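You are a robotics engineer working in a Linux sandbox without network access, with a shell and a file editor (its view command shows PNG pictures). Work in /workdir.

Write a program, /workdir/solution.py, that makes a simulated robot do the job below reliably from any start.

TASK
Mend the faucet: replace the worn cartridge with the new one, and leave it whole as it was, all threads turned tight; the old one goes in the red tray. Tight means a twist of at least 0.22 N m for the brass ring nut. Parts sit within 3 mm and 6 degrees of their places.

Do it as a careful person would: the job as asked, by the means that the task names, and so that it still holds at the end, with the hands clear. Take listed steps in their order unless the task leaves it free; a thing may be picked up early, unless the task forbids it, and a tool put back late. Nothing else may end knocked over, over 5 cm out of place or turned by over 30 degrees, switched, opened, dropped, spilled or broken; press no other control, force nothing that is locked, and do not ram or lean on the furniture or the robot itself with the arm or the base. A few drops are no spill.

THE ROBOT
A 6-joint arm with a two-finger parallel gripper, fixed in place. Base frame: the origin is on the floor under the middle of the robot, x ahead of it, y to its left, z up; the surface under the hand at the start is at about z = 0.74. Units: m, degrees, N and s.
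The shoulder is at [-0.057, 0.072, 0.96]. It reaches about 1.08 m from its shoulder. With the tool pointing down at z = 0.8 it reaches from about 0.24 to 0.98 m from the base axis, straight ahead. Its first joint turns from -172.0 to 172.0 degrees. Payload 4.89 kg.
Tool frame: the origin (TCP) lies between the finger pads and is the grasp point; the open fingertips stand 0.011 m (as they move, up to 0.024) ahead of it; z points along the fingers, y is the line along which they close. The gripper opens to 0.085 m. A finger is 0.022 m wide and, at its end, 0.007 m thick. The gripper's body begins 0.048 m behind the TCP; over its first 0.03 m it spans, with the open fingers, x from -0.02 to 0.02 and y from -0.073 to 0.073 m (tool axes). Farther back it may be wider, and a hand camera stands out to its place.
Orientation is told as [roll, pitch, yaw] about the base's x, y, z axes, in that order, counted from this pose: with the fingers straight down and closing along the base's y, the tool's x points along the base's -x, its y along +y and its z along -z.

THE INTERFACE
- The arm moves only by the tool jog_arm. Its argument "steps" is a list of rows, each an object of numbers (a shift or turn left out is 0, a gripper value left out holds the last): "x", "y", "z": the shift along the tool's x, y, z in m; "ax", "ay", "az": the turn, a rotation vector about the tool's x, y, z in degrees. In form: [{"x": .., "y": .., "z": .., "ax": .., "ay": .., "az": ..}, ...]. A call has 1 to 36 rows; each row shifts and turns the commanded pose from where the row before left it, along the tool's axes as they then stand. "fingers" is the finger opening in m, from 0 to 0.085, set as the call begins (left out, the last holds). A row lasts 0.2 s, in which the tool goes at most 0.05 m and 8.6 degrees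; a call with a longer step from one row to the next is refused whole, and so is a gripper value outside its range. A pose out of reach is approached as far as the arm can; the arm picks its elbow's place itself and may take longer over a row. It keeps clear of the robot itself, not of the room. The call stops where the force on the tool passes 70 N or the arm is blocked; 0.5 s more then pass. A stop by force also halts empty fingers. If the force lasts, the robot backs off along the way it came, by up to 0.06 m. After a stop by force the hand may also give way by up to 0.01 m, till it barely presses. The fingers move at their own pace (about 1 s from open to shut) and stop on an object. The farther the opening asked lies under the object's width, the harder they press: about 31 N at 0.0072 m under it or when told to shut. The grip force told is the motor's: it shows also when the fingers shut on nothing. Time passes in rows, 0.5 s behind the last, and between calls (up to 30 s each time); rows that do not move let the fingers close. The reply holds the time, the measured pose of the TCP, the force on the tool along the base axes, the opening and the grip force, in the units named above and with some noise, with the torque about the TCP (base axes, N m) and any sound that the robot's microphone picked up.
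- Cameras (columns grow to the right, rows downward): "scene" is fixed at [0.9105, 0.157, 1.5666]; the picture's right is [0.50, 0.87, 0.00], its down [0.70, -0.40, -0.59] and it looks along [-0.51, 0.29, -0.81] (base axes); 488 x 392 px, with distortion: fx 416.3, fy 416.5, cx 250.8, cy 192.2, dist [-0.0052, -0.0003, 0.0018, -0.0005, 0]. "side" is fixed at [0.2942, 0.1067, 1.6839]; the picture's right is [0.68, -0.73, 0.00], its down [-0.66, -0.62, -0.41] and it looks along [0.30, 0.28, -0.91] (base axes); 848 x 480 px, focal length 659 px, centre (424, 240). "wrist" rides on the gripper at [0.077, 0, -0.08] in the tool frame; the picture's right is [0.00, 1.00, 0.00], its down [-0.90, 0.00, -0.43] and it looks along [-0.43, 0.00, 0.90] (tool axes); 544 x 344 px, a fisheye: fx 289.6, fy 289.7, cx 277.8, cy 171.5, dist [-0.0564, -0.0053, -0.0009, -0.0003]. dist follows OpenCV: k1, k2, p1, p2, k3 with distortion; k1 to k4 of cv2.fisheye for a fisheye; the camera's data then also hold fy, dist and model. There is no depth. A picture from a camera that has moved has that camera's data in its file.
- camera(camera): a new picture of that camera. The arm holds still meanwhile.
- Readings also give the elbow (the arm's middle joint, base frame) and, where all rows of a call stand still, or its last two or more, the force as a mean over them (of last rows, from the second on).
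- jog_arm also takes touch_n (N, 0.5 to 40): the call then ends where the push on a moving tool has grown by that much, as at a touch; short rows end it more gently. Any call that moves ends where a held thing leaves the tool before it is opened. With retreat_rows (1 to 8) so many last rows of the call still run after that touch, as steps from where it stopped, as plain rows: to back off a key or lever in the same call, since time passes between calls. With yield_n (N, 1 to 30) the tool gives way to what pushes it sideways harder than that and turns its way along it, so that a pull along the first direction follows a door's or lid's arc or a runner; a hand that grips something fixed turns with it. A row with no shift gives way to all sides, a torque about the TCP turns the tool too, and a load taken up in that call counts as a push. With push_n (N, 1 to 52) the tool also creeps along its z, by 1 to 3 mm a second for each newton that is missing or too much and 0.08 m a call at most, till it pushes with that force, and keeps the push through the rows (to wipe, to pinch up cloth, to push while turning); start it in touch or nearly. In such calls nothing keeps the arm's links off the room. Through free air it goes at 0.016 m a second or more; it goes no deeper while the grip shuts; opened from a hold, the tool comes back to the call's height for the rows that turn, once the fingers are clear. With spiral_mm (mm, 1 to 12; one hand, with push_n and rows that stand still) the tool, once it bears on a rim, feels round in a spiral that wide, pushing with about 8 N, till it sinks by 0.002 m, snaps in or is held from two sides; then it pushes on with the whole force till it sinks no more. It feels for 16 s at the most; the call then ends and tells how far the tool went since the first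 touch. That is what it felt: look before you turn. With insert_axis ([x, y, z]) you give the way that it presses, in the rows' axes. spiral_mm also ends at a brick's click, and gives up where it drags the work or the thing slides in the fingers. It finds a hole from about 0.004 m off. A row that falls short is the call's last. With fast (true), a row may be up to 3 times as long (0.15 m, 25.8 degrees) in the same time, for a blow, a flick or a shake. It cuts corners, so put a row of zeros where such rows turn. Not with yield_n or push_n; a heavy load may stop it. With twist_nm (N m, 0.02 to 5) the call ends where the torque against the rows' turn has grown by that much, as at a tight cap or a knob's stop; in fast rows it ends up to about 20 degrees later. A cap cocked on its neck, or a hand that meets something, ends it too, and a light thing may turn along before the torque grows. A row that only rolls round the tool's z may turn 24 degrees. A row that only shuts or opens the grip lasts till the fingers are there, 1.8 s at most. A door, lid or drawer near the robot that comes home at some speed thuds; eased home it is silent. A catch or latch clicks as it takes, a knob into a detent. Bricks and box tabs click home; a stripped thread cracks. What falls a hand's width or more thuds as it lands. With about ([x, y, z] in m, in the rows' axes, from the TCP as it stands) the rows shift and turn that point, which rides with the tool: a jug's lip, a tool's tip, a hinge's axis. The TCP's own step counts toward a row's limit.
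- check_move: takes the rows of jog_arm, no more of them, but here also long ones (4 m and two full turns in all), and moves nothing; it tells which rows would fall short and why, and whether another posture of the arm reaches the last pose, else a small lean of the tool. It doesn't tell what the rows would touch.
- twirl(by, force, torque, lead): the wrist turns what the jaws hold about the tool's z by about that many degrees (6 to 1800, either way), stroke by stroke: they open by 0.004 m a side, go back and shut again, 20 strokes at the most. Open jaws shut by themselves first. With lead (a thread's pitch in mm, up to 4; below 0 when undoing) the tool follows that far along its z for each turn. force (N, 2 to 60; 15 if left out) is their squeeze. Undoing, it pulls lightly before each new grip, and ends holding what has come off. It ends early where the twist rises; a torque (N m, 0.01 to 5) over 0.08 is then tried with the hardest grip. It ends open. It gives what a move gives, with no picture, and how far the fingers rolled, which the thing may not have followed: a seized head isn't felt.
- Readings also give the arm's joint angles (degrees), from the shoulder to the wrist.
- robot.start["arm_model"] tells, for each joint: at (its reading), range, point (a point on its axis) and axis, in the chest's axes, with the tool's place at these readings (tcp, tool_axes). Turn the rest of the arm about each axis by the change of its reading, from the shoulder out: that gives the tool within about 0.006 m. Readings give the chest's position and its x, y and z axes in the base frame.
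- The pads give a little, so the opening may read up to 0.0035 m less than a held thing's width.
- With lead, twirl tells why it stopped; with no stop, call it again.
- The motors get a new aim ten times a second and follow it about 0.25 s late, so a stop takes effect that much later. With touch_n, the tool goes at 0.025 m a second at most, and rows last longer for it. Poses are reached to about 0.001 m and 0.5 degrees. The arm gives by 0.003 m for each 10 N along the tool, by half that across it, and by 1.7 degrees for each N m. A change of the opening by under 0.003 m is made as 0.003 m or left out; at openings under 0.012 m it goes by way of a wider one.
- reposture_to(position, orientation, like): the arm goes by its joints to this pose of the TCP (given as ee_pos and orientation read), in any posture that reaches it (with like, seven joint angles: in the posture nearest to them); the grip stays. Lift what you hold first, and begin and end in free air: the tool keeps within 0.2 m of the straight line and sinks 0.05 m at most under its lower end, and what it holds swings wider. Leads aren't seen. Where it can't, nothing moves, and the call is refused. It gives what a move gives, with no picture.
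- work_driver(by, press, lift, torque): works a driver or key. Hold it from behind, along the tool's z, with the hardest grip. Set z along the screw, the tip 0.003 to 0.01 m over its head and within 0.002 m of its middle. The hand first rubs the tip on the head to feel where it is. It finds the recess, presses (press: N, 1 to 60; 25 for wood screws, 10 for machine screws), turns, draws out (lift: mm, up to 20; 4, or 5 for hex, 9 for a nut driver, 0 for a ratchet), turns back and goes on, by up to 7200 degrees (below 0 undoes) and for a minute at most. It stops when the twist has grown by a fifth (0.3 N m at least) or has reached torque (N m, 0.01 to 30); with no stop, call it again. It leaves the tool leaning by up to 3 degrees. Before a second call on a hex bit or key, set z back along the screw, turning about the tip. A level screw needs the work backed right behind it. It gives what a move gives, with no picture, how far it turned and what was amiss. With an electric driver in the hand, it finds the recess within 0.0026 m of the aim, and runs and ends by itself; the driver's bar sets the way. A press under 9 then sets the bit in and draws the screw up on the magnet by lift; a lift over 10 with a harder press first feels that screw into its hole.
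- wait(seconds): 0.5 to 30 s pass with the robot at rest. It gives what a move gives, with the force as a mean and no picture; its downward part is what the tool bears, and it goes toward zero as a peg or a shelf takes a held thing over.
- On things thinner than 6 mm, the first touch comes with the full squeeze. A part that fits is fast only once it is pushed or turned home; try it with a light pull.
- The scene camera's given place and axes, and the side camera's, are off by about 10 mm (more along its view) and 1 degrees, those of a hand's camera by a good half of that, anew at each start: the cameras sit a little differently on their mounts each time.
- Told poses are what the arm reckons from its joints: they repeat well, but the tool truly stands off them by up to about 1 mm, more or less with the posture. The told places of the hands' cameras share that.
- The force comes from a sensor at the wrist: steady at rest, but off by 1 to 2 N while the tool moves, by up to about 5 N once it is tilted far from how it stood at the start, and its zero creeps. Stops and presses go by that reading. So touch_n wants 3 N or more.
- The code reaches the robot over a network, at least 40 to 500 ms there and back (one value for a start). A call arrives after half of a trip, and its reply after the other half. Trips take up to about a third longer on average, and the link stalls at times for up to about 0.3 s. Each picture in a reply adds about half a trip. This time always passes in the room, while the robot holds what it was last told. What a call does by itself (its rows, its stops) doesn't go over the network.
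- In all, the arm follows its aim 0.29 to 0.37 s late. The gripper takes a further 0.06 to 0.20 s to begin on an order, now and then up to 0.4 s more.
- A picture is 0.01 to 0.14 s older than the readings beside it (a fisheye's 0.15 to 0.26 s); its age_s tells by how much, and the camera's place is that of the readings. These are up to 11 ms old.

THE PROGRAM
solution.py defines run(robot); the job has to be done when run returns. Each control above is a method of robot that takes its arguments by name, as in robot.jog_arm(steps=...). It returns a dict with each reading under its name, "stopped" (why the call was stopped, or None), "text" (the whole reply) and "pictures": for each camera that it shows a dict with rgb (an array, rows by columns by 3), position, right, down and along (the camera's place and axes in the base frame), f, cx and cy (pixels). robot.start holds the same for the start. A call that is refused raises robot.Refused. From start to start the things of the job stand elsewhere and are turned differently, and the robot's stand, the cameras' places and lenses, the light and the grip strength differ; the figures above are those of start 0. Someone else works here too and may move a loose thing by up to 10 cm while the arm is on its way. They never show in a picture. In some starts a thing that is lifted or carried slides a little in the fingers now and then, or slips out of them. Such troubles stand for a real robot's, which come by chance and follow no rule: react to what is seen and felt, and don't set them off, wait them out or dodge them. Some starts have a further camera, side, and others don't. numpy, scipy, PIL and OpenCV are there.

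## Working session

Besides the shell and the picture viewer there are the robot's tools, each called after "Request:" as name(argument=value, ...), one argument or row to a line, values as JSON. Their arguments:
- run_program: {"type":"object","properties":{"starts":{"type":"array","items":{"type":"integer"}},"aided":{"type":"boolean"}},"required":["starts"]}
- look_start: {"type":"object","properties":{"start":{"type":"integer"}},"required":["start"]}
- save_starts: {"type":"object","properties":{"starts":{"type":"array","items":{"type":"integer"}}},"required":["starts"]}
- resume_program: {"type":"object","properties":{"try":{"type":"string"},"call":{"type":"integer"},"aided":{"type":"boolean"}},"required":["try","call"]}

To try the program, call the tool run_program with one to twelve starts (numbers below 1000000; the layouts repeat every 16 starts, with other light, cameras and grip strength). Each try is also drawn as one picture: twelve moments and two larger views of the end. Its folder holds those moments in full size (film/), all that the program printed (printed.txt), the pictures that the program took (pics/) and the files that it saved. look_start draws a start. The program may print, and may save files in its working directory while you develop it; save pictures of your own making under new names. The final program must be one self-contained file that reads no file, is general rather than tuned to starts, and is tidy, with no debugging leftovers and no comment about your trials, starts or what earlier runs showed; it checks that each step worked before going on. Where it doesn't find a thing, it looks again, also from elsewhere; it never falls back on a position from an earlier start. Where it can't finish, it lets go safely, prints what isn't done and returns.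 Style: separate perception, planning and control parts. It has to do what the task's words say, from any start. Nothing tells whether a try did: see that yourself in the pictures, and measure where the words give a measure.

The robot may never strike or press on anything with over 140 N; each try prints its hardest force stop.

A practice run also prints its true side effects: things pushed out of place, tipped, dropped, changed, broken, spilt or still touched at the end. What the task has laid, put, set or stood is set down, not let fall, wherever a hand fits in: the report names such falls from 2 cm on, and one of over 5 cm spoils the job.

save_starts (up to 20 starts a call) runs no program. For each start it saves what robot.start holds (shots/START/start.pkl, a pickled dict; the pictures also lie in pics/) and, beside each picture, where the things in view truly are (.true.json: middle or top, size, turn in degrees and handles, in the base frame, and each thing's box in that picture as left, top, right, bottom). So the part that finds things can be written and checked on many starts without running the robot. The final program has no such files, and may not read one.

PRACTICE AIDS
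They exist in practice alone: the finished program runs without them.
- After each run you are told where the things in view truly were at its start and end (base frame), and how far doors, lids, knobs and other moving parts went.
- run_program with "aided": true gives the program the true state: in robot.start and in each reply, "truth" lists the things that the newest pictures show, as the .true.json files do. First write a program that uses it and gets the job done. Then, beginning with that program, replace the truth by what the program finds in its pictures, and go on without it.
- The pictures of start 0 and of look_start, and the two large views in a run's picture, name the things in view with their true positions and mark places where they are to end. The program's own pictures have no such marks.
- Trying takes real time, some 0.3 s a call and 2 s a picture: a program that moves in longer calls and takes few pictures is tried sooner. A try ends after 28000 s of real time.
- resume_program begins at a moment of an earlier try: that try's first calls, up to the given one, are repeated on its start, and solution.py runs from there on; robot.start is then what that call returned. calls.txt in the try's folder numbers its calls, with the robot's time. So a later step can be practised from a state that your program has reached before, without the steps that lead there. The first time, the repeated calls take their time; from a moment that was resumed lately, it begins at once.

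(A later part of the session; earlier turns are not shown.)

```bash
cd /workdir && cat src/30_fit.py src/40_find.py
```

```text
# ---------------------------------------------------------------- perception: outlines

def drawn_outline(view, shape, pose):
    """The outline's points in the room, their pixels, and its normals in the picture."""
    points, tangents = shape.outline(pose.local(view.position))
    points = pose.place(points)
    if view.faucet is not None:
        start = view.faucet.local(points)
        path = start[:, None] + unit(view.faucet.local(view.position) - start)[:, None] * np.arange(0.003, 0.15, 0.008)[:, None]
        free = ~BODY.inside(path).any(1)
        points, tangents = points[free], tangents[free]
    pixels = view.project(points)
    along = unit(view.project(points + 0.0005 * tangents @ pose.axes.T) - pixels)
    return points, pixels, along[:, ::-1] * (1, -1)


def sweep(shape, pose, shifts, views):
    """A rough outline score of the shape for each of these small shifts from its pose."""
    total, count = np.zeros(len(shifts)), np.zeros(len(shifts))
    for view in views:
        _, pixels, normals = drawn_outline(view, shape, pose)
        pixels, normals = pixels[::2], normals[::2]
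        middle = pose.place(shape.middle)
        spots = np.round(pixels + (view.project(middle + shifts) - view.project(middle))[:, None]).astype(int)
        column, row = np.clip(spots[..., 0], 0, view.rgb.shape[1] - 1), np.clip(spots[..., 1], 0, view.rgb.shape[0] - 1)
        bins = np.round(np.arctan2(normals[:, 1], normals[:, 0]) / np.pi * EDGE_BINS).astype(int) % EDGE_BINS
        usable = view.usable[row, column]
        total += (view.broad_edges[bins, row, column] * view.trust[row, column] * usable).sum(1)
        count += 0.2 * len(pixels) + 0.8 * usable.sum(1) + 3
    return total / np.maximum(count, 1)


def nearest_edges(view, shape, pose, reach):
    """For each usable outline point: the point, the picture's edge near it, its normal, offset and strength."""
    points, pixels, normals = drawn_outline(view, shape, pose)
    usable = view.sees(points[None])[0] if len(points) else []
    points, pixels, normals = points[usable], pixels[usable], normals[usable]
    if not len(points):
        return points, pixels, normals, np.zeros(0), np.zeros(0)
    offsets = np.arange(-reach - 0.5, reach + 0.75, 0.5)
    edge = view.edge_across(pixels[:, None] + offsets[:, None] * normals[:, None], normals[:, None])
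    before, here, after = edge[:, :-2], edge[:, 1:-1], edge[:, 2:]
    strength = here / (here + EDGE_CONTRAST) * ((here >= before) & (here > after))
    pick = np.arange(len(points)), (strength * np.exp(-0.5 * (offsets[1:-1] / reach) ** 2)).argmax(1)
    offset = offsets[1:-1][pick[1]] + 0.25 * np.clip(
        (after - before)[pick] / np.maximum((2 * here - before - after)[pick], 1e-9), -1, 1)
    return points, pixels + offset[:, None] * normals, normals, offset, strength[pick] * view.sample(view.trust, points[None])[0]


def outline_score(shape, pose, views, counted=None):
    """How well the pictures bear out the outline, or those of its points that `counted` picks."""
    found = [nearest_edges(view, shape, pose, 2.0) for view in views]
    points, offset, strength = (np.concatenate([f[k] for f in found]) for k in (0, 3, 4))
    support = strength * np.exp(-0.5 * offset ** 2)
    if counted:
        support = support[counted(pose.local(points))]
    return float(support.sum() / max(len(support), 50))


def fit_outline(shape, start, views, spread, frame=np.eye(3), reaches=(5, 4, 3, 2, 2)):
    """The pose near `start` that fits the pictures best.

    `spread` tells how far it may be off: along (mm) and about (degrees) the axes of `frame`.
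    """
    pivot = start.place(shape.middle)
    basis = np.kron(np.eye(2), frame) * np.append(np.array(spread[:3]) / 1000, np.radians(spread[3:]))
    amounts = np.zeros(6)
    for reach in reaches:
        pose = start.moved(basis @ amounts, pivot)
        slopes, misses, weights = [], [], []
        for view in views:
            points, edges, normals, offset, strength = nearest_edges(view, shape, pose, reach)
            shifted = [points + step[:3] + np.cross(step[3:], points - pivot) for step in 0.01 * basis.T]
            slopes.append(((view.project(shifted) - view.project(points)) * normals).sum(-1).T / 0.01)
            misses.append(offset)
            weights.append(strength ** 2)
        slopes, misses, weights = np.concatenate(slopes), np.concatenate(misses), np.concatenate(weights)
        step = np.zeros(6)
        for _ in range(4):
            trust = 0.5 * weights / (1 + ((misses - slopes @ step) / (0.35 * reach)) ** 2)
            step = np.linalg.solve((slopes.T * trust) @ slopes + np.eye(6), (slopes.T * trust) @ misses - amounts)
        amounts += step
    pose = start.moved(basis @ amounts, pivot)
    pose.score = outline_score(shape, pose, views)
    return pose


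# ---------------------------------------------------------------- perception: finding things

FAINTLY_SEEN, WELL_SEEN, CLEARLY_SEEN = 0.18, 0.25, 0.33
STANDING, LYING, LEANING = (5, 5, 0.3, 0.2, 0.2, 5), (5, 5, 2, 6, 6, 5), (4, 4, 4, 8, 8, 8)


def colour_share(shape, pose, views, colour):
    """How much of the shape's silhouette has this colour."""
    masks = [view.silhouette(pose.place(shape.points[::5])) & view.usable for view in views]
    return sum(view.colours[colour][mask].sum() for view, mask in zip(views, masks)) / max(np.sum(masks), 50)


def is_bare(view, points):
    """Whether the picture shows nothing but wood within these points of the table."""
    patch = view.silhouette(points) & view.usable
    return (patch & ~view.colours["wood"]).sum() <= 0.12 * patch.sum()


def large_patches(mask, least_cells):
    labels, _ = ndimage.label(mask)
    return mask & (np.bincount(labels.ravel())[labels] > least_cells)


def colour_blobs(view, colour, least_area, grid, z):
    """The middles of the patches of a colour that are no mere lines, largest first."""
    mask = view.sample((view.colours[colour] & view.usable).astype(np.uint8), grid.points(z)) > 0
    labels, count = ndimage.label(ndimage.binary_opening(mask, iterations=max(1, round(0.008 / grid.cell))))
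    areas = ndimage.sum(mask, labels, np.arange(1, count + 1)) * grid.cell ** 2
    return [grid.point(*ndimage.center_of_mass(labels == k + 1)[::-1], z) for k in np.argsort(-areas) if areas[k] > least_area]


def rough_poses(shape, guesses, views, half, step, keep):
    """The best few poses within `half` along x and y of any of the guesses."""
    line = np.arange(-half, half + step / 2, step)
    shifts = np.array([(x, y, 0.0) for x in line for y in line])
    hits = []
    for guess in guesses:
        scores = sweep(shape, guess, shifts, views)
        hits.append(Pose(guess.position + shifts[scores.argmax()], guess.axes, scores.max()))
    kept = []
    for hit in sorted(hits, key=lambda pose: -pose.score):
        if len(kept) < keep and all(np.abs(hit.place(shape.points[::50]) - other.place(shape.points[::50])).max() > 0.012
                                    for other in kept):
            kept.append(hit)
    return kept


def settle(shape, rough, views, spread):
    """Fits a rough pose, first to the halved pictures and then to the whole ones."""
    pose = fit_outline(shape, rough, [view.halved for view in views], spread, reaches=(4, 3, 2))
    return fit_outline(shape, pose, views, spread, reaches=(3, 2, 2))


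def best(poses):
    return max(poses, key=lambda pose: pose.score, default=None)


def tiles(middle, radius, pitch):
    """Points `pitch` apart that cover a disc."""
    line = pitch * np.arange(-np.ceil(radius / pitch - 0.5), np.ceil(radius / pitch - 0.5) + 1)
    return [middle + (x, y, 0.0) for x in line for y in line if np.hypot(x, y) <= radius + pitch / 2]


def likely_places(views):
    """Where the fixed cameras suggest the work lies: between the red tray and the blue cartridge."""
    grid, places = Grid((0.5, 0.0), 0.6, 1.0, 0.004), []
    for view in views:
        for tray in colour_blobs(view, "red", 0.005, grid, TABLE_GUESS + 0.015):
            blue = [spot for spot in colour_blobs(view, "blue", 0.0005, grid, TABLE_GUESS + 0.03) if apart(spot, tray) < 0.55]
            places.append(at_height(np.mean([tray] + blue[:1], 0), TABLE_GUESS))
    return places


def find_faucet(views, middle, radius):
    """The whole faucet on its board, somewhere around `middle` on the table."""
    small = [view.halved.halved for view in views]
    guesses = [Pose(spot, turn("z", yaw)) for spot in tiles(middle, radius, 0.12) for yaw in range(0, 360, 8)]
    roughs = [fit_outline(WHOLE, rough, small, (8, 8, 3, 0.3, 0.3, 5), reaches=(3, 2))
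              for rough in rough_poses(WHOLE, guesses, small, 0.06, 0.006, 10)]
    return best(settle(WHOLE, rough, views, (5, 5, 3, 0.3, 0.3, 3)) for rough in roughs)


def find_tray(views, table):
    """The red tray, or None."""
    fits = []
    for view in views:
        for spot in colour_blobs(view, "red", 0.003, table.grid, table.z + 0.014)[:1]:
            guesses = [Pose(at_height(spot, table.z), turn("z", yaw)) for yaw in range(0, 180, 6)]
            fits += [settle(TRAY, rough, views, STANDING)
                     for rough in rough_poses(TRAY, guesses, [v.halved for v in views], 0.036, 0.004, 3)]
    return best(pose for pose in fits if pose.score * colour_share(TRAY, pose, views, "red") > 0.15)


def turn_cartridge(pose, views):
    """A standing cartridge's pose, with the yaw that its square stem and its lug show."""
    def turned(start, yaw):
        return Pose(start.position, turn("z", yaw) @ start.axes)

    def on_lug(points):
        return (points[:, 1] < -0.0173) & (np.abs(points[:, 0]) < 0.0035)

    pose = best(fit_outline(CARTRIDGE, turned(pose, yaw), views, STANDING, reaches=(3, 2, 2)) for yaw in range(0, 90, 11))
    quarters = [fit_outline(CARTRIDGE, turned(pose, yaw), views, STANDING, reaches=(2, 2, 2)) for yaw in range(0, 360, 90)]
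    return max(quarters, key=lambda quarter: outline_score(CARTRIDGE, quarter, views, on_lug))


class Table:
    """What the first views show of the table: its free top, what else stands on it, and the open floor beyond its edge."""

    def __init__(self, views, faucet):
        self.z = faucet.position[2]
        self.grid = Grid(faucet.position, 0.42, 0.32, 0.004)
        self.cells = self.grid.points(self.z)
        seen = np.array([view.sees(self.cells) for view in views])
        wood = np.array([view.sample(view.colours["wood"].astype(np.uint8), self.cells) > 0 for view in views]) & seen
        self.wood = ndimage.binary_opening((wood.sum(0) >= 2) & (wood.sum(0) > 0.4 * seen.sum(0)), iterations=2)
        fine, floor = Grid(faucet.position, 0.42, 0.32, 0.001), Grid(faucet.position, 1.3, 1.2, 0.005)
        self.level = fine.read(agreement(views, fine, self.z), self.cells) > 0.3
        on_floor = agreement(views, floor, 0.0)
        past = np.array([floor.read(on_floor, view.on_plane(view.project(self.cells), 0.0)) > 0.6 for view in views]) & seen
        self.beyond = ndimage.binary_dilation(large_patches(ndimage.binary_opening(past.any(0), iterations=3), 100), iterations=3)
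        self.from_edge = self.grid.depth(~self.beyond)
        self.faucet = faucet
        self.room = self.expanse = self.from_unknown = self.unknown = None

    def map_out(self, known):
        """Parts the top from what stands around it; `known` are the points of the things of the job.

        `room` tells how far a cell lies within the top that is surely free, `expanse` within the top that may be.
        """
        covered = cKDTree(known[:, :2]).query(self.cells[..., :2])[0] < 0.025

        def around_faucet(mask):
            labels, _ = ndimage.label(ndimage.binary_closing(mask | covered, iterations=2))
            column, row = self.grid.index(self.faucet.position).astype(int)
            return ndimage.binary_fill_holes(labels == labels[row, column])

        bare = around_faucet(self.wood)
        top = bare & around_faucet(self.level)
        self.room = self.grid.depth(top)
        self.expanse = self.grid.depth(bare & (self.grid.depth(self.grid.depth(~top) < 0.06) > 0.055))
        taken = ~(bare | self.beyond)
        heights = np.minimum(2.5 * self.grid.depth(taken), 0.28)
        self.unknown = (self.cells + heights[..., None] * UP)[::2, ::2][taken[::2, ::2]]
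        self.from_unknown = self.grid.depth(heights < 0.05)

    def poorly_known(self, point):
        """Whether the point lies near things that the first views showed only from afar."""
        return apart(point, self.faucet.position) > 0.28 and self.grid.read(self.from_unknown, point) < 0.14


class Scene:
    """Where everything is believed to be."""

    def __init__(self, table, faucet, tray, parts):
        self.table, self.faucet, self.tray, self.parts = table, faucet, tray, parts
        self.clutter = []       # points of things that turned up in the way
        for part in parts:
            if part.seated:
                part.pose = self.seat(part)

    def seat(self, part):
        return Pose(self.faucet.position + part.seat * UP, self.faucet.axes)

    def things(self, without=None):
        """Points on the things of the job."""
        return np.concatenate([self.faucet.place(BODY.points), self.tray.place(TRAY.points), *self.clutter] +
                              [part.pose.place(part.shape.points[::2]) for part in self.parts if part.pose and part is not without])

    def obstacles(self, without=None):
        """Points on everything that is or may be in the way; a part that has slipped may be caught on the faucet."""
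        caught = [tiles(self.seat(part).place((part.rim + part.shape.high[2]) * UP), 0.06, 0.015)
                  for part in self.parts if part.astray and part is not without]
        return np.concatenate([self.things(without), self.table.unknown, *caught])

    def in_tray(self, point):
        return bool((np.abs(self.tray.local(point)[:2]) < TRAY.high[:2] - 0.005).all())

    def floor(self, point):
        """The height of what a thing at this place would rest on."""
        if BOARD[0].inside(at_height(self.faucet.local(point), 0.008)):
            return self.table.z + BOARD_TOP
        return self.table.z + TRAY_FLOOR * self.in_tray(point)

    def explained(self, view, part):
        """A mask of the pixels whose edges things other than this part account for."""
        pixels = np.dstack(np.indices(view.usable.shape)[::-1])
        mask = (self.table.grid.read(self.table.expanse, view.on_plane(pixels, self.table.z)) < 0.012).astype(np.uint8)
        mask |= ndimage.binary_dilation(large_patches(view.colours["green"], 150), iterations=3)
        for shape, pose in ((BODY, self.faucet), (TRAY, self.tray)):
            for pixel, normal in zip(*drawn_outline(view, shape, pose)[1:]):
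                ends = np.round(pixel + np.outer((-4, 4), normal[::-1] * (1, -1))).astype(int)
                cv2.line(mask, ends[0].tolist(), ends[1].tolist(), 1, 6)
        shiny = [self.faucet.place(solid.edges()[:, 0]) for solid in (*SPOUT, TRUNK)]
        for points in shiny + [other.pose.place(other.shape.points) for other in self.parts if other.pose and other is not part]:
            mask |= view.silhouette(points)
        return mask

    def on_faucet(self, point):
        return apart(point, self.faucet.position) < 0.035 and point[2] > self.table.z + 0.08

    def rating(self, part, pose, views, doubted):
        """The pose's score: 0 where the part cannot be, and less for each reason to doubt it."""
        middle, points = pose.place(part.shape.middle), pose.place(part.shape.points)
        others = [other.middle for other in self.parts if other is not part and other.pose and not other.seated]
        resting = self.table.z - 0.006 < points[:, 2].min() < self.floor(middle) + 0.006
        in_the_way = BODY.inside(self.faucet.local(points + 0.003 * UP)).mean() > 0.05
        if any(apart(middle, other) < 0.025 for other in others) or not self.table.grid.read(self.table.expanse, middle) > 0:
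            return 0.0
        if not self.on_faucet(middle) and (in_the_way or not resting):
            return 0.0
        doubts = [np.mean([view.sees(points[None]) for view in views]) / 0.7,
                  colour_share(part.shape, pose, views, part.colour) / 0.2,
                  0.9 if pose.tilt > ASKEW else 1.0,
                  0.6 if any(apart(middle, other.place(part.shape.middle)) < 0.015 for other in doubted) else 1.0]
        if self.on_faucet(middle):
            upper = outline_score(part.shape, pose, views, lambda local: local[:, 2] > 0.69 * part.shape.high[2])
            doubts.append(upper / max(pose.score, 0.01))
        return pose.score * np.prod(np.minimum(doubts, 1.0))


def resting_poses(shape, rest, spot):
    """The poses of a shape that rests in this way with its middle over the spot."""
    roll, pitch, yaws = rest
    axes = turn("xy", (roll, pitch))
    offset = -at_height(axes @ shape.middle, (shape.points @ axes[2]).min())
    return [Pose(spot + turn("z", yaw) @ offset, turn("z", yaw) @ axes) for yaw in yaws]


def poses_on_table(part, scene, views, middle, radius):
    """Fits of the part, in each way that it can rest, on the table or the board within `radius` of `middle`."""
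    small, pitch = [view.halved for view in views], min(0.08, 2 * radius)
    for z in (scene.table.z, scene.table.z + BOARD_TOP):
        spots = [spot for spot in tiles(at_height(middle, z), radius, pitch)
                 if any(abs(scene.floor(near) - z) < 0.006 for near in tiles(spot, pitch / 2, pitch / 2))
                 and scene.table.grid.read(scene.table.expanse, np.array(tiles(spot, pitch / 2, pitch / 2))).any()]
        for rest in part.rests + part.leans:
            guesses = [pose for spot in spots for pose in resting_poses(part.shape, rest, spot)]
            for rough in rough_poses(part.shape, guesses, small, pitch / 2, 0.0025, 4):
                yield settle(part.shape, rough, views, LYING if rough.tilt > ASKEW else STANDING)


def poses_on_faucet(part, scene, views):
    """Fits of the part in its seat, stuck above it, and hanging over the uppermost rim."""
    small, seat = [view.halved for view in views], scene.seat(part).position
    for rise in np.linspace(0.0, part.rim, round(part.rim / 0.007) + 1):
        for rough in rough_poses(part.shape, resting_poses(part.shape, part.rests[0], seat + rise * UP), small, 0.003, 0.003, 2):
            yield settle(part.shape, rough, views, (2, 2, 3, 2, 2, 5))
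    for pitch, rise in ((12, -0.008), (25, -0.003), (25, 0.003), (50, 0.003), (80, 0.003)):
        guesses = [Pose(seat + (part.rim + rise) * UP, turn("yz", (pitch, yaw))) for yaw in range(0, 360, 15)]
        for rough in rough_poses(part.shape, guesses, small, 0.009, 0.003, 2):
            yield settle(part.shape, rough, views, LEANING)


def find_part(part, scene, views, middle, radius, doubted=()):
    """The likeliest pose of the part, standing or fallen, on the faucet or within `radius` of `middle`; or None.

    Poses near the `doubted` ones count for less.
    """
    wary = views if part.colour == "blue" else [view.doubting(scene.explained(view, part)) for view in views]
    searches = [(wary, poses_on_table(part, scene, wary, middle, radius))]
    if apart(middle, scene.faucet.position) < radius + 0.05:
        searches.append((views, poses_on_faucet(part, scene, views)))
    supports, found = cKDTree(scene.obstacles(without=part)), []

    def supported(pose):
        by_itself = any(abs(pose.tilt - Pose(middle, turn("xy", rest[:2])).tilt) < 10 for rest in part.rests)
        return by_itself or supports.query(pose.place(part.shape.points))[0].min() < 0.005

    for used, fits in searches:
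        rated = [replace(pose, score=scene.rating(part, pose, used, doubted)) for pose in fits]
        for rested in sorted(rated, key=lambda pose: -pose.score)[:3]:
            leaning = settle(part.shape, settle(part.shape, rested, used, LEANING), used, LEANING)
            rated.append(replace(leaning, score=0.85 * scene.rating(part, leaning, used, doubted)))
        found += rated
    return best(pose for pose in found if pose.score > 0 and supported(pose))
```

```bash
cd /workdir && cat src/50_plan.py src/60_arm.py
```

```text
# ---------------------------------------------------------------- planning

BASE = np.array([0.06, 0.0, 0.96])             # where the arm's first two axes cross
ARM_LENGTH, WRIST_RADIUS, WRIST_RANGE = 0.812, 0.06, 165
TOOL_LINK, WRIST_LINK, SIDE_LINK = 0.242, 0.1, 0.134
CAMERA_PLACE, CAMERA_SIGHT = np.array([0.077, 0.0, -0.08]), np.array([-0.43, 0.0, 0.903])
PITCHES = (-58, -45, -30, -15, 0, 15, 30, 45, 60, 72)       # beyond these, the camera or the gripper's body would meet the table
MARGIN = 0.018


def easy_yaw(point):
    """The hand's yaw above this point with the wrist in the middle of its range."""
    return bearing(point - BASE) - np.degrees(np.arcsin(min(SIDE_LINK / apart(point, BASE), 1.0)))


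def wound(yaw, point):
    """The winding of this yaw that is nearest to the middle of the wrist's range above the point."""
    return easy_yaw(point) + wrap(yaw - easy_yaw(point))


def wrist_joints(hand):
    """The places of the wrist's three joints, from the hand to the forearm."""
    middle = hand.position - TOOL_LINK * hand.axes[:, 2]
    side = heading(easy_yaw(middle) + 90)
    before = middle - WRIST_LINK * unit(np.cross(hand.axes[:, 2], side))
    return np.array([middle, before, before - SIDE_LINK * side])


def within_length(hand):
    return np.linalg.norm(wrist_joints(hand)[2] - BASE) < ARM_LENGTH


def reachable(hand, table):
    """Whether the arm can take this pose; a hand that leans far keeps its wrist away from things of unknown height."""
    joints = wrist_joints(hand)
    swings_free = abs(hand.pitch) <= 30 or table.grid.read(table.from_unknown, joints).min() > WRIST_RADIUS + 0.04
    return (within_length(hand) and swings_free and joints[:, 2].min() > table.z + WRIST_RADIUS + 0.015
            and abs(hand.yaw - easy_yaw(joints[0])) < WRIST_RANGE - 0.3 * abs(hand.pitch))


def drawn_in(hand):
    """The same pose, brought as much nearer to the robot as the arm's length asks."""
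    while not within_length(hand) and apart(hand.position, BASE) > 0.4:
        hand = hand.shifted(-0.004 * heading(bearing(hand.position - BASE)))
    return hand


def sunk(hand, least):
    """The same pose, as much lower as the arm's length asks, but not under `least`."""
    while not within_length(hand) and hand.position[2] - 0.004 > least:
        hand = hand.raised(-0.004)
    return hand


def aimed_at(target, distance, yaw, pitch=0.0):
    """The hand's pose that has the target in the middle of its picture."""
    axes = Hand(target, yaw, pitch).axes
    return Hand(target - axes @ (CAMERA_PLACE + distance * CAMERA_SIGHT), yaw, pitch)


def viewpoint(point, yaw, height, table):
    """The hand's pose for a look at the table at this point: above it, or leaning towards it where that is too far."""
    spot = at_height(point, table.z)
    poses = [Hand(spot + height * UP, yaw)] + [aimed_at(spot, height + 0.11, yaw, pitch) for pitch in (-10, 20, -20, 40, -30, 60)]
    return next((hand for hand in poses if reachable(hand, table)), poses[0])


def hand_boxes(gap):
    """The hand as boxes in the tool's frame: from and to in x, the same in y, and the front in z."""
    boxes = [(-0.05, 0.05, -0.05, 0.05, -0.075), (-0.02, 0.02, -0.073, 0.073, -0.045),
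             (0.03, 0.085, -0.04, 0.04, -0.075), (0.03, 0.096, -0.04, 0.04, -0.093)]
    for half, thickness, front in ((0.011, 0.008, 0.024), (0.016, 0.022, -0.012)):
        boxes += [(-half, half, gap / 2, gap / 2 + thickness, front), (-half, half, -gap / 2 - thickness, -gap / 2, front)]
    return np.array(boxes)


def travel_boxes(gap, load=None):
    """The hand's boxes, with one more for the load or for the space between the fingers."""
    low, high = ((-0.011, -gap / 2), (0.011, gap / 2, 0.024)) if load is None else (load.min(0), load.max(0))
    return np.vstack([hand_boxes(gap), (low[0], high[0], low[1], high[1], high[2])])


def lowest(hand, boxes):
    """The height of the boxes' lowest corner."""
    x, y, z = hand.axes[2]
    return hand.position[2] + ((x * boxes[:, :2]).min(1) + (y * boxes[:, 2:4]).min(1) + z * boxes[:, 4]).min()


def clearance(hand, boxes, obstacles):
    """The least signed distance from the obstacles to the wrist and to the boxes, each drawn out back to the wrist."""
    x, y, z = ((obstacles - hand.position) @ hand.axes).T[:, None]
    x_from, x_to, y_from, y_to, front = boxes.T[..., None]
    gaps = np.array([np.maximum(x_from - x, x - x_to), np.maximum(y_from - y, y - y_to), np.maximum(z - front, -TOOL_LINK - z)])
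    to_boxes = np.linalg.norm(np.maximum(gaps, 0), axis=0) + np.minimum(gaps.max(0), 0)
    to_wrist = np.linalg.norm(obstacles - wrist_joints(hand)[:, None], axis=-1) - WRIST_RADIUS
    return float(min(to_boxes.min(), to_wrist.min()))


def safe_height(start, goal, boxes, scene, obstacles):
    """The lowest height at which the hand passes from above `start` to above `goal`.

    It stays clear of everything known, of any part that may have been put in its way, and of what was poorly seen.
    """
    ends = (start, goal)
    least = 0.24 if any(scene.table.poorly_known(hand.position) for hand in ends) else CARTRIDGE.high[2] + MARGIN
    z = scene.table.z + least - min(lowest(hand.at(0), boxes) for hand in ends)
    count = int(apart(start.position, goal.position) / 0.015 + (abs(goal.yaw - start.yaw) + abs(goal.pitch - start.pitch)) / 8)
    for share in np.linspace(1, 0, count + 1):
        while (z < scene.table.z + 0.34
               and clearance(drawn_in(start.at(z)).towards(drawn_in(goal.at(z)), share), boxes, obstacles) < MARGIN):
            z += 0.004
    return z


def route(start, goal, boxes, scene, obstacles):
    """The stops of a way up, across with the fingers down, and down to the goal."""
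    corners = [start, replace(start, pitch=0.0), replace(goal, pitch=0.0), goal]
    z = max(safe_height(a, b, boxes, scene, obstacles) for a, b in zip(corners, corners[1:]))
    raised = [corner.at(max(corner.position[2], z)) for corner in corners]
    stops = [sunk(raised[0], start.position[2]), *raised, sunk(raised[-1], goal.position[2]), goal]
    return [drawn_in(stop) for stop in stops]


@dataclass
class Grip:
    """How to take a part: the hand's pose, the width between the pads, and the opening on the way in."""
    hand: Hand
    width: float
    gap: float
    entry: Hand = None      # where the hand comes down and goes up, if it cannot do so at the part itself
    clear: bool = False     # whether it is sure to touch nothing on the way

    def resembles(self, other):
        return (apart(self.hand.position, other.hand.position) < 0.004
                and abs(self.hand.yaw - other.hand.yaw) + abs(self.hand.pitch - other.hand.pitch) < 14)


def top_grips(part, final_yaw, scene):
    """Grips from above on a standing part that can then be turned to `final_yaw`, each with its cost."""
    place, faucet = part.pose.place(part.hold * UP), scene.faucet.position
    for grip in part.grips:
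        hand = Hand(place, wound(part.pose.yaw + grip, place))
        end = 0.0 if final_yaw is None or part.round else wrap(final_yaw + grip - easy_yaw(faucet))
        aslant = abs(wrap(grip, 180)) if part.shape is LEVER else 0.0
        if abs(end) < WRIST_RANGE - 10:
            yield Grip(hand, part.width, part.width), abs(hand.yaw - easy_yaw(place)) + abs(end) + 2 * aslant


def tipping_yaw(part, pose):
    """The yaw of a hand that can tip the fallen part up about the line along which the fingers close."""
    return pose.yaw + 90 if part.shape is LEVER and pose.tilt > 150 else bearing(-pose.axes[:, 2])


def tipping_pitch(part, grasp):
    """The hand's pitch that brings the held part nearest to upright; 0 if this grasp does not lend itself to it."""
    x, _, z = grasp.axes[:, 2]
    wanted = wrap(np.degrees(np.arctan2(x, -z)) - 7) + 7
    pitch = float(np.clip(wanted, PITCHES[0], PITCHES[-1]))
    handle_swings = part.shape is LEVER and abs(grasp.axes[1, 0]) < 0.975 and abs(pitch - wanted) > 10
    return 0.0 if abs(pitch) < 10 or handle_swings else pitch


def pinch_cost(part, hand, girth):
    """Mostly the tilt that is left after tipping the part with this grip; steep hands and a release from high up count too."""
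    grasp = hand.grasp_of(part.pose)
    tipped = replace(hand, pitch=tipping_pitch(part, grasp))
    left = tipped.carries(grasp)
    useful = part.pose.tilt > FALLEN and (tipped.pitch or not hand.pitch or left.tilt < FALLEN)
    steep = max(hand.pitch, -30 - hand.pitch, 0) + max(tipped.pitch - 60, -30 - tipped.pitch, 0)
    fall = max(left.place(part.shape.points)[:, 2].min() - lowest(tipped, hand_boxes(girth)) - 0.012, 0)
    return 10 * left.tilt + abs(hand.yaw - easy_yaw(hand.position)) + 3 * steep + 4e4 * fall + 1500 * (not useful)


def pinches(part, scene):
    """Grips across the part's axis, each with its cost.

    For a part that stands they are a last resort, which brings it out of a far or narrow place.
    """
    for rank, (station, girth) in enumerate(part.pinches):
        place = part.pose.place(station * UP)
        floor = max(part.pose.place(part.shape.points)[:, 2].min(), scene.floor(place))
        for yaw, pitch in itertools.product(tipping_yaw(part, part.pose) + np.arange(0, 360, 15), PITCHES):
            askew = abs(heading(yaw + 90) @ part.pose.axes[:, 2])
            if askew < 0.3 and (pitch or part.pose.tilt > FALLEN):
                hand = Hand(place, wound(yaw, place), pitch)
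                hand.position = place - 0.012 * hand.axes[:, 2]
                beside = max(scene.floor(place + side * (girth / 2 + 0.015) * heading(yaw + 90)) for side in (-1, 1))
                ground = max(floor, beside if beside < place[2] - 0.003 else floor)
                hand = hand.raised(max(0.0, ground + 0.002 - lowest(hand, hand_boxes(girth))))
                yield Grip(hand, girth, girth + 0.03 * askew), pinch_cost(part, hand, girth) + 900 * rank


def ways_out(part, scene):
    """Ways on which the part comes free without catching on the faucet: a level shift, and the steps along it and up."""
    points = part.pose.place(part.shape.points) + 0.003 * UP
    for shift in [np.zeros(3)] + [length * heading(angle) for length in (0.02, 0.04, 0.07) for angle in range(0, 360, 30)]:
        steps = [share * shift for share in np.linspace(0, 1, 5)] + [shift + rise * UP for rise in np.arange(0.01, 0.1, 0.01)]
        caught = [BODY.inside(scene.faucet.local(points + step)).sum() for step in steps]
        if max(caught) <= caught[0] + 5:
            yield shift, steps


def choose_grip(part, scene, final_yaw, failed):
    """The best grip on the part that has a clear way in and out; those that have failed come last."""
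    obstacles, choices = scene.obstacles(without=part), []
    obstacles = obstacles[np.linalg.norm(obstacles - part.middle, axis=1) < 0.4]
    from_above = top_grips(part, final_yaw, scene) if part.pose.tilt <= FALLEN else ()
    for snug, cost in (*from_above, *(() if part.seated else pinches(part, scene))):
        for spare in (0.02, 0.01) if reachable(snug.hand, scene.table) else ():
            grip = replace(snug, gap=snug.gap + spare)
            room = min(clearance(grip.hand, hand_boxes(grip.gap), obstacles), 0.01)
            choices.append((room * (spare / 0.02) ** 0.5 - 5e-6 * cost - 0.01 * sum(map(grip.resembles, failed)), grip))
    if not choices:
        raise Mishap(f"the {part.name} is out of reach")
    grips = [grip for _, grip in sorted(choices, key=lambda choice: -choice[0])]
    ways = [] if part.seated else list(ways_out(part, scene))
    obstacles = np.concatenate([obstacles, part.pose.place(part.shape.points)])
    for least, grip, (shift, steps) in itertools.product((0.001, -0.003), grips, ways):
        if all(clearance(grip.hand.shifted(step), hand_boxes(grip.gap), obstacles) > least for step in steps):
            return replace(grip, entry=grip.hand.shifted(shift) if shift.any() else None, clear=least > 0)
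    return grips[0]


def parking_turns(part, grasp, yaw, easy):
    """Ways to turn the hand for setting the part down, each with the pinch that has to follow if it will not yet stand."""
    origin, pitch = np.zeros(3), tipping_pitch(part, grasp)
    left = Hand(origin, 0.0, pitch).carries(grasp)
    if not pitch and left.tilt <= FALLEN:
        return [[Hand(origin, yaw)], [Hand(origin, easy)]]
    offset = 0.0 if pitch else tipping_yaw(part, left)
    return [[Hand(origin, easy + wrap(aside - offset), pitch), Hand(origin, easy + aside, -30 if pitch >= 0 else 30)]
            [:1 + (left.tilt > FALLEN)] for aside in (-90, -70, -110, -50, -30, -10, 90, 70)]


def parking_place(part, grasp, gap, yaw, scene):
    """The hand's pose for setting the held part down on free table: near the faucet, far from the edge, clear of all."""
    obstacles, faucet = scene.obstacles(without=part), scene.faucet.position
    from_above, boxes, spots = cKDTree(obstacles[:, :2]), hand_boxes(gap + 0.02), np.array(tiles(faucet, 0.32, 0.01))
    costs = np.linalg.norm(spots - faucet, axis=1) + np.maximum(0.22 - scene.table.grid.read(scene.table.from_edge, spots), 0)
    choices = []
    for rank, hands in enumerate(parking_turns(part, grasp, yaw, easy_yaw(faucet))):
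        points = hands[0].carries(grasp).place(part.shape.points)
        rise = -min(points[:, 2].min(), lowest(hands[0], boxes) + 0.002)
        spread = spots[:, None] + points[::10]
        spaces = np.minimum(scene.table.grid.read(scene.table.room, spread) - 0.02, from_above.query(spread[..., :2])[0]).min(1)
        choices += [(cost + 0.03 * rank + 10 * max(0.04 - space, 0), spot + rise * UP, hands)
                    for spot, cost, space in zip(spots, costs, spaces) if space > 0.012]
    for _, position, hands in sorted(choices, key=lambda choice: choice[0]):
        hands = [replace(hand, position=position) for hand in hands]
        if all(reachable(hand, scene.table) and clearance(hand, boxes, obstacles) > 0.01 for hand in hands):
            return hands[0]
    raise Trouble(f"there is no room to put the {part.name} down")

# ---------------------------------------------------------------- control

STILL = {"x": 0.0}
GIVE = 0.0003


class Arm:
    """Moves the hand, and knows what it holds."""

    def __init__(self, robot):
        self.robot, self.reading = robot, robot.start
        self.width = None

    @property
    def hand(self):
        roll, pitch, yaw = self.reading["orientation"]
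        winding = self.reading["joint angles"][0] - self.reading["joint angles"][-1]
        return Hand(np.array(self.reading["ee_pos"], float), winding + wrap(yaw - winding), pitch, roll)

    @property
    def gap(self):
        return self.reading["finger_gap"]

    @property
    def lift(self):
        """The upward force on the tool."""
        return self.reading.get("mean force", self.reading["ft_force"])[2]

    def told(self, words):
        return words in self.reading["text"]

    def grips(self, width):
        return abs(self.gap - width) < 0.004 and self.reading["grip_force"] > 10

    def jog(self, rows, **options):
        """Runs the rows; tells whether they ran to their end."""
        self.reading = self.robot.jog_arm(steps=rows, **options)
        if self.width and (self.told("left the tool") or not self.grips(self.width)):
            self.width = None
            raise Mishap("a part slipped out of the fingers")
        return not self.reading["stopped"]

    def move(self, goal, pace=0.04, **options):
        """Goes straight to the goal by `pace` a row; tells whether it got there."""
        start, goal = self.hand, drawn_in(goal)
        turning = abs(goal.yaw - start.yaw) + abs(goal.pitch - start.pitch) + abs(goal.roll - start.roll)
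        count = int(max(np.linalg.norm(goal.position - start.position) / pace, turning / 8)) + 1
        way, rows = [start.towards(goal, k / count) for k in range(count + 1)], []
        for a, b in zip(way, way[1:]):
            step = np.append((b.position - a.position) @ a.axes, Rotation.from_matrix(a.axes.T @ b.axes).as_rotvec(degrees=True))
            rows.append(dict(zip(("x", "y", "z", "ax", "ay", "az"), step.tolist())))
        rows.append(STILL)
        return all(self.jog(rows[k:k + 36], **options) for k in range(0, len(rows), 36))

    def align(self, goal):
        """Takes out what is left of the error after a move."""
        for _ in range(3):
            if apart(self.hand.position, goal.position) > 0.0003 or abs(self.hand.yaw - goal.yaw) > 0.7:
                self.move(goal)

    def lower(self, goal, pace=0.002):
        """Goes down to the goal or to the first touch; tells whether it touched."""
        return not self.move(goal, pace, touch_n=4)

    def open(self, gap):
        self.width = None
        self.jog([STILL], fingers=min(gap, OPEN))

    def close(self, width):
        self.jog([STILL, STILL], fingers=0.0)
        if not self.grips(width):
            raise Mishap("the fingers did not close on the part")
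        self.width = width

    def push(self, force, **options):
        """Presses along the tool, then eases off."""
        self.jog([STILL] * 4, push_n=force, **options)
        report = self.reading["text"]
        self.jog([{"z": -GIVE * max(self.lift - 1, 0)}, STILL])
        return report

    def feel_home(self, seat, rim, slack, yaws):
        """Lowers the held part into its seat, trying these small turns; tells whether it went in."""
        for yaw in yaws:
            aim = replace(seat, yaw=seat.yaw + yaw)
            above = aim.raised(rim + 0.011)
            self.move(above, 0.01)
            self.align(above)
            self.lower(aim.raised(-0.003))
            for _ in range(2):
                before = self.hand.position[2]
                if before - seat.position[2] > 0.0025:
                    self.push(10, spiral_mm=4)
                if before - self.hand.position[2] < 0.002:
                    break
                self.lower(self.hand.at(seat.position[2] - 0.003))
            if self.hand.position[2] - seat.position[2] < slack:
                return True
            self.move(self.hand.at(above.position[2]), 0.005)
        return False

    def twirl(self, degrees, **options):
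        """Turns a nut on its thread."""
        self.width = None
        self.reading = self.robot.twirl(by=degrees, lead=float(np.copysign(1.5, degrees)), force=25, **options)

    def resists_twist(self, torque):
        """Whether the gripped nut bears this twist without turning on."""
        start = self.hand
        stopped = not self.jog([{"az": 0.4}] * 30, twist_nm=torque)
        firm = stopped and start.yaw - self.hand.yaw < 8
        self.open(self.gap + 0.02)
        return firm

    def resists_pull(self, unloaded, force):
        """Whether the gripped part stays put under a light pull."""
        start, firm = self.hand, False
        for _ in range(10):
            self.jog([{"z": -0.0004}, STILL, STILL, STILL])
            firm = unloaded - self.lift > force
            if firm or self.told("pop"):
                break
        self.lower(self.hand.at(start.position[2]))
        return firm
```

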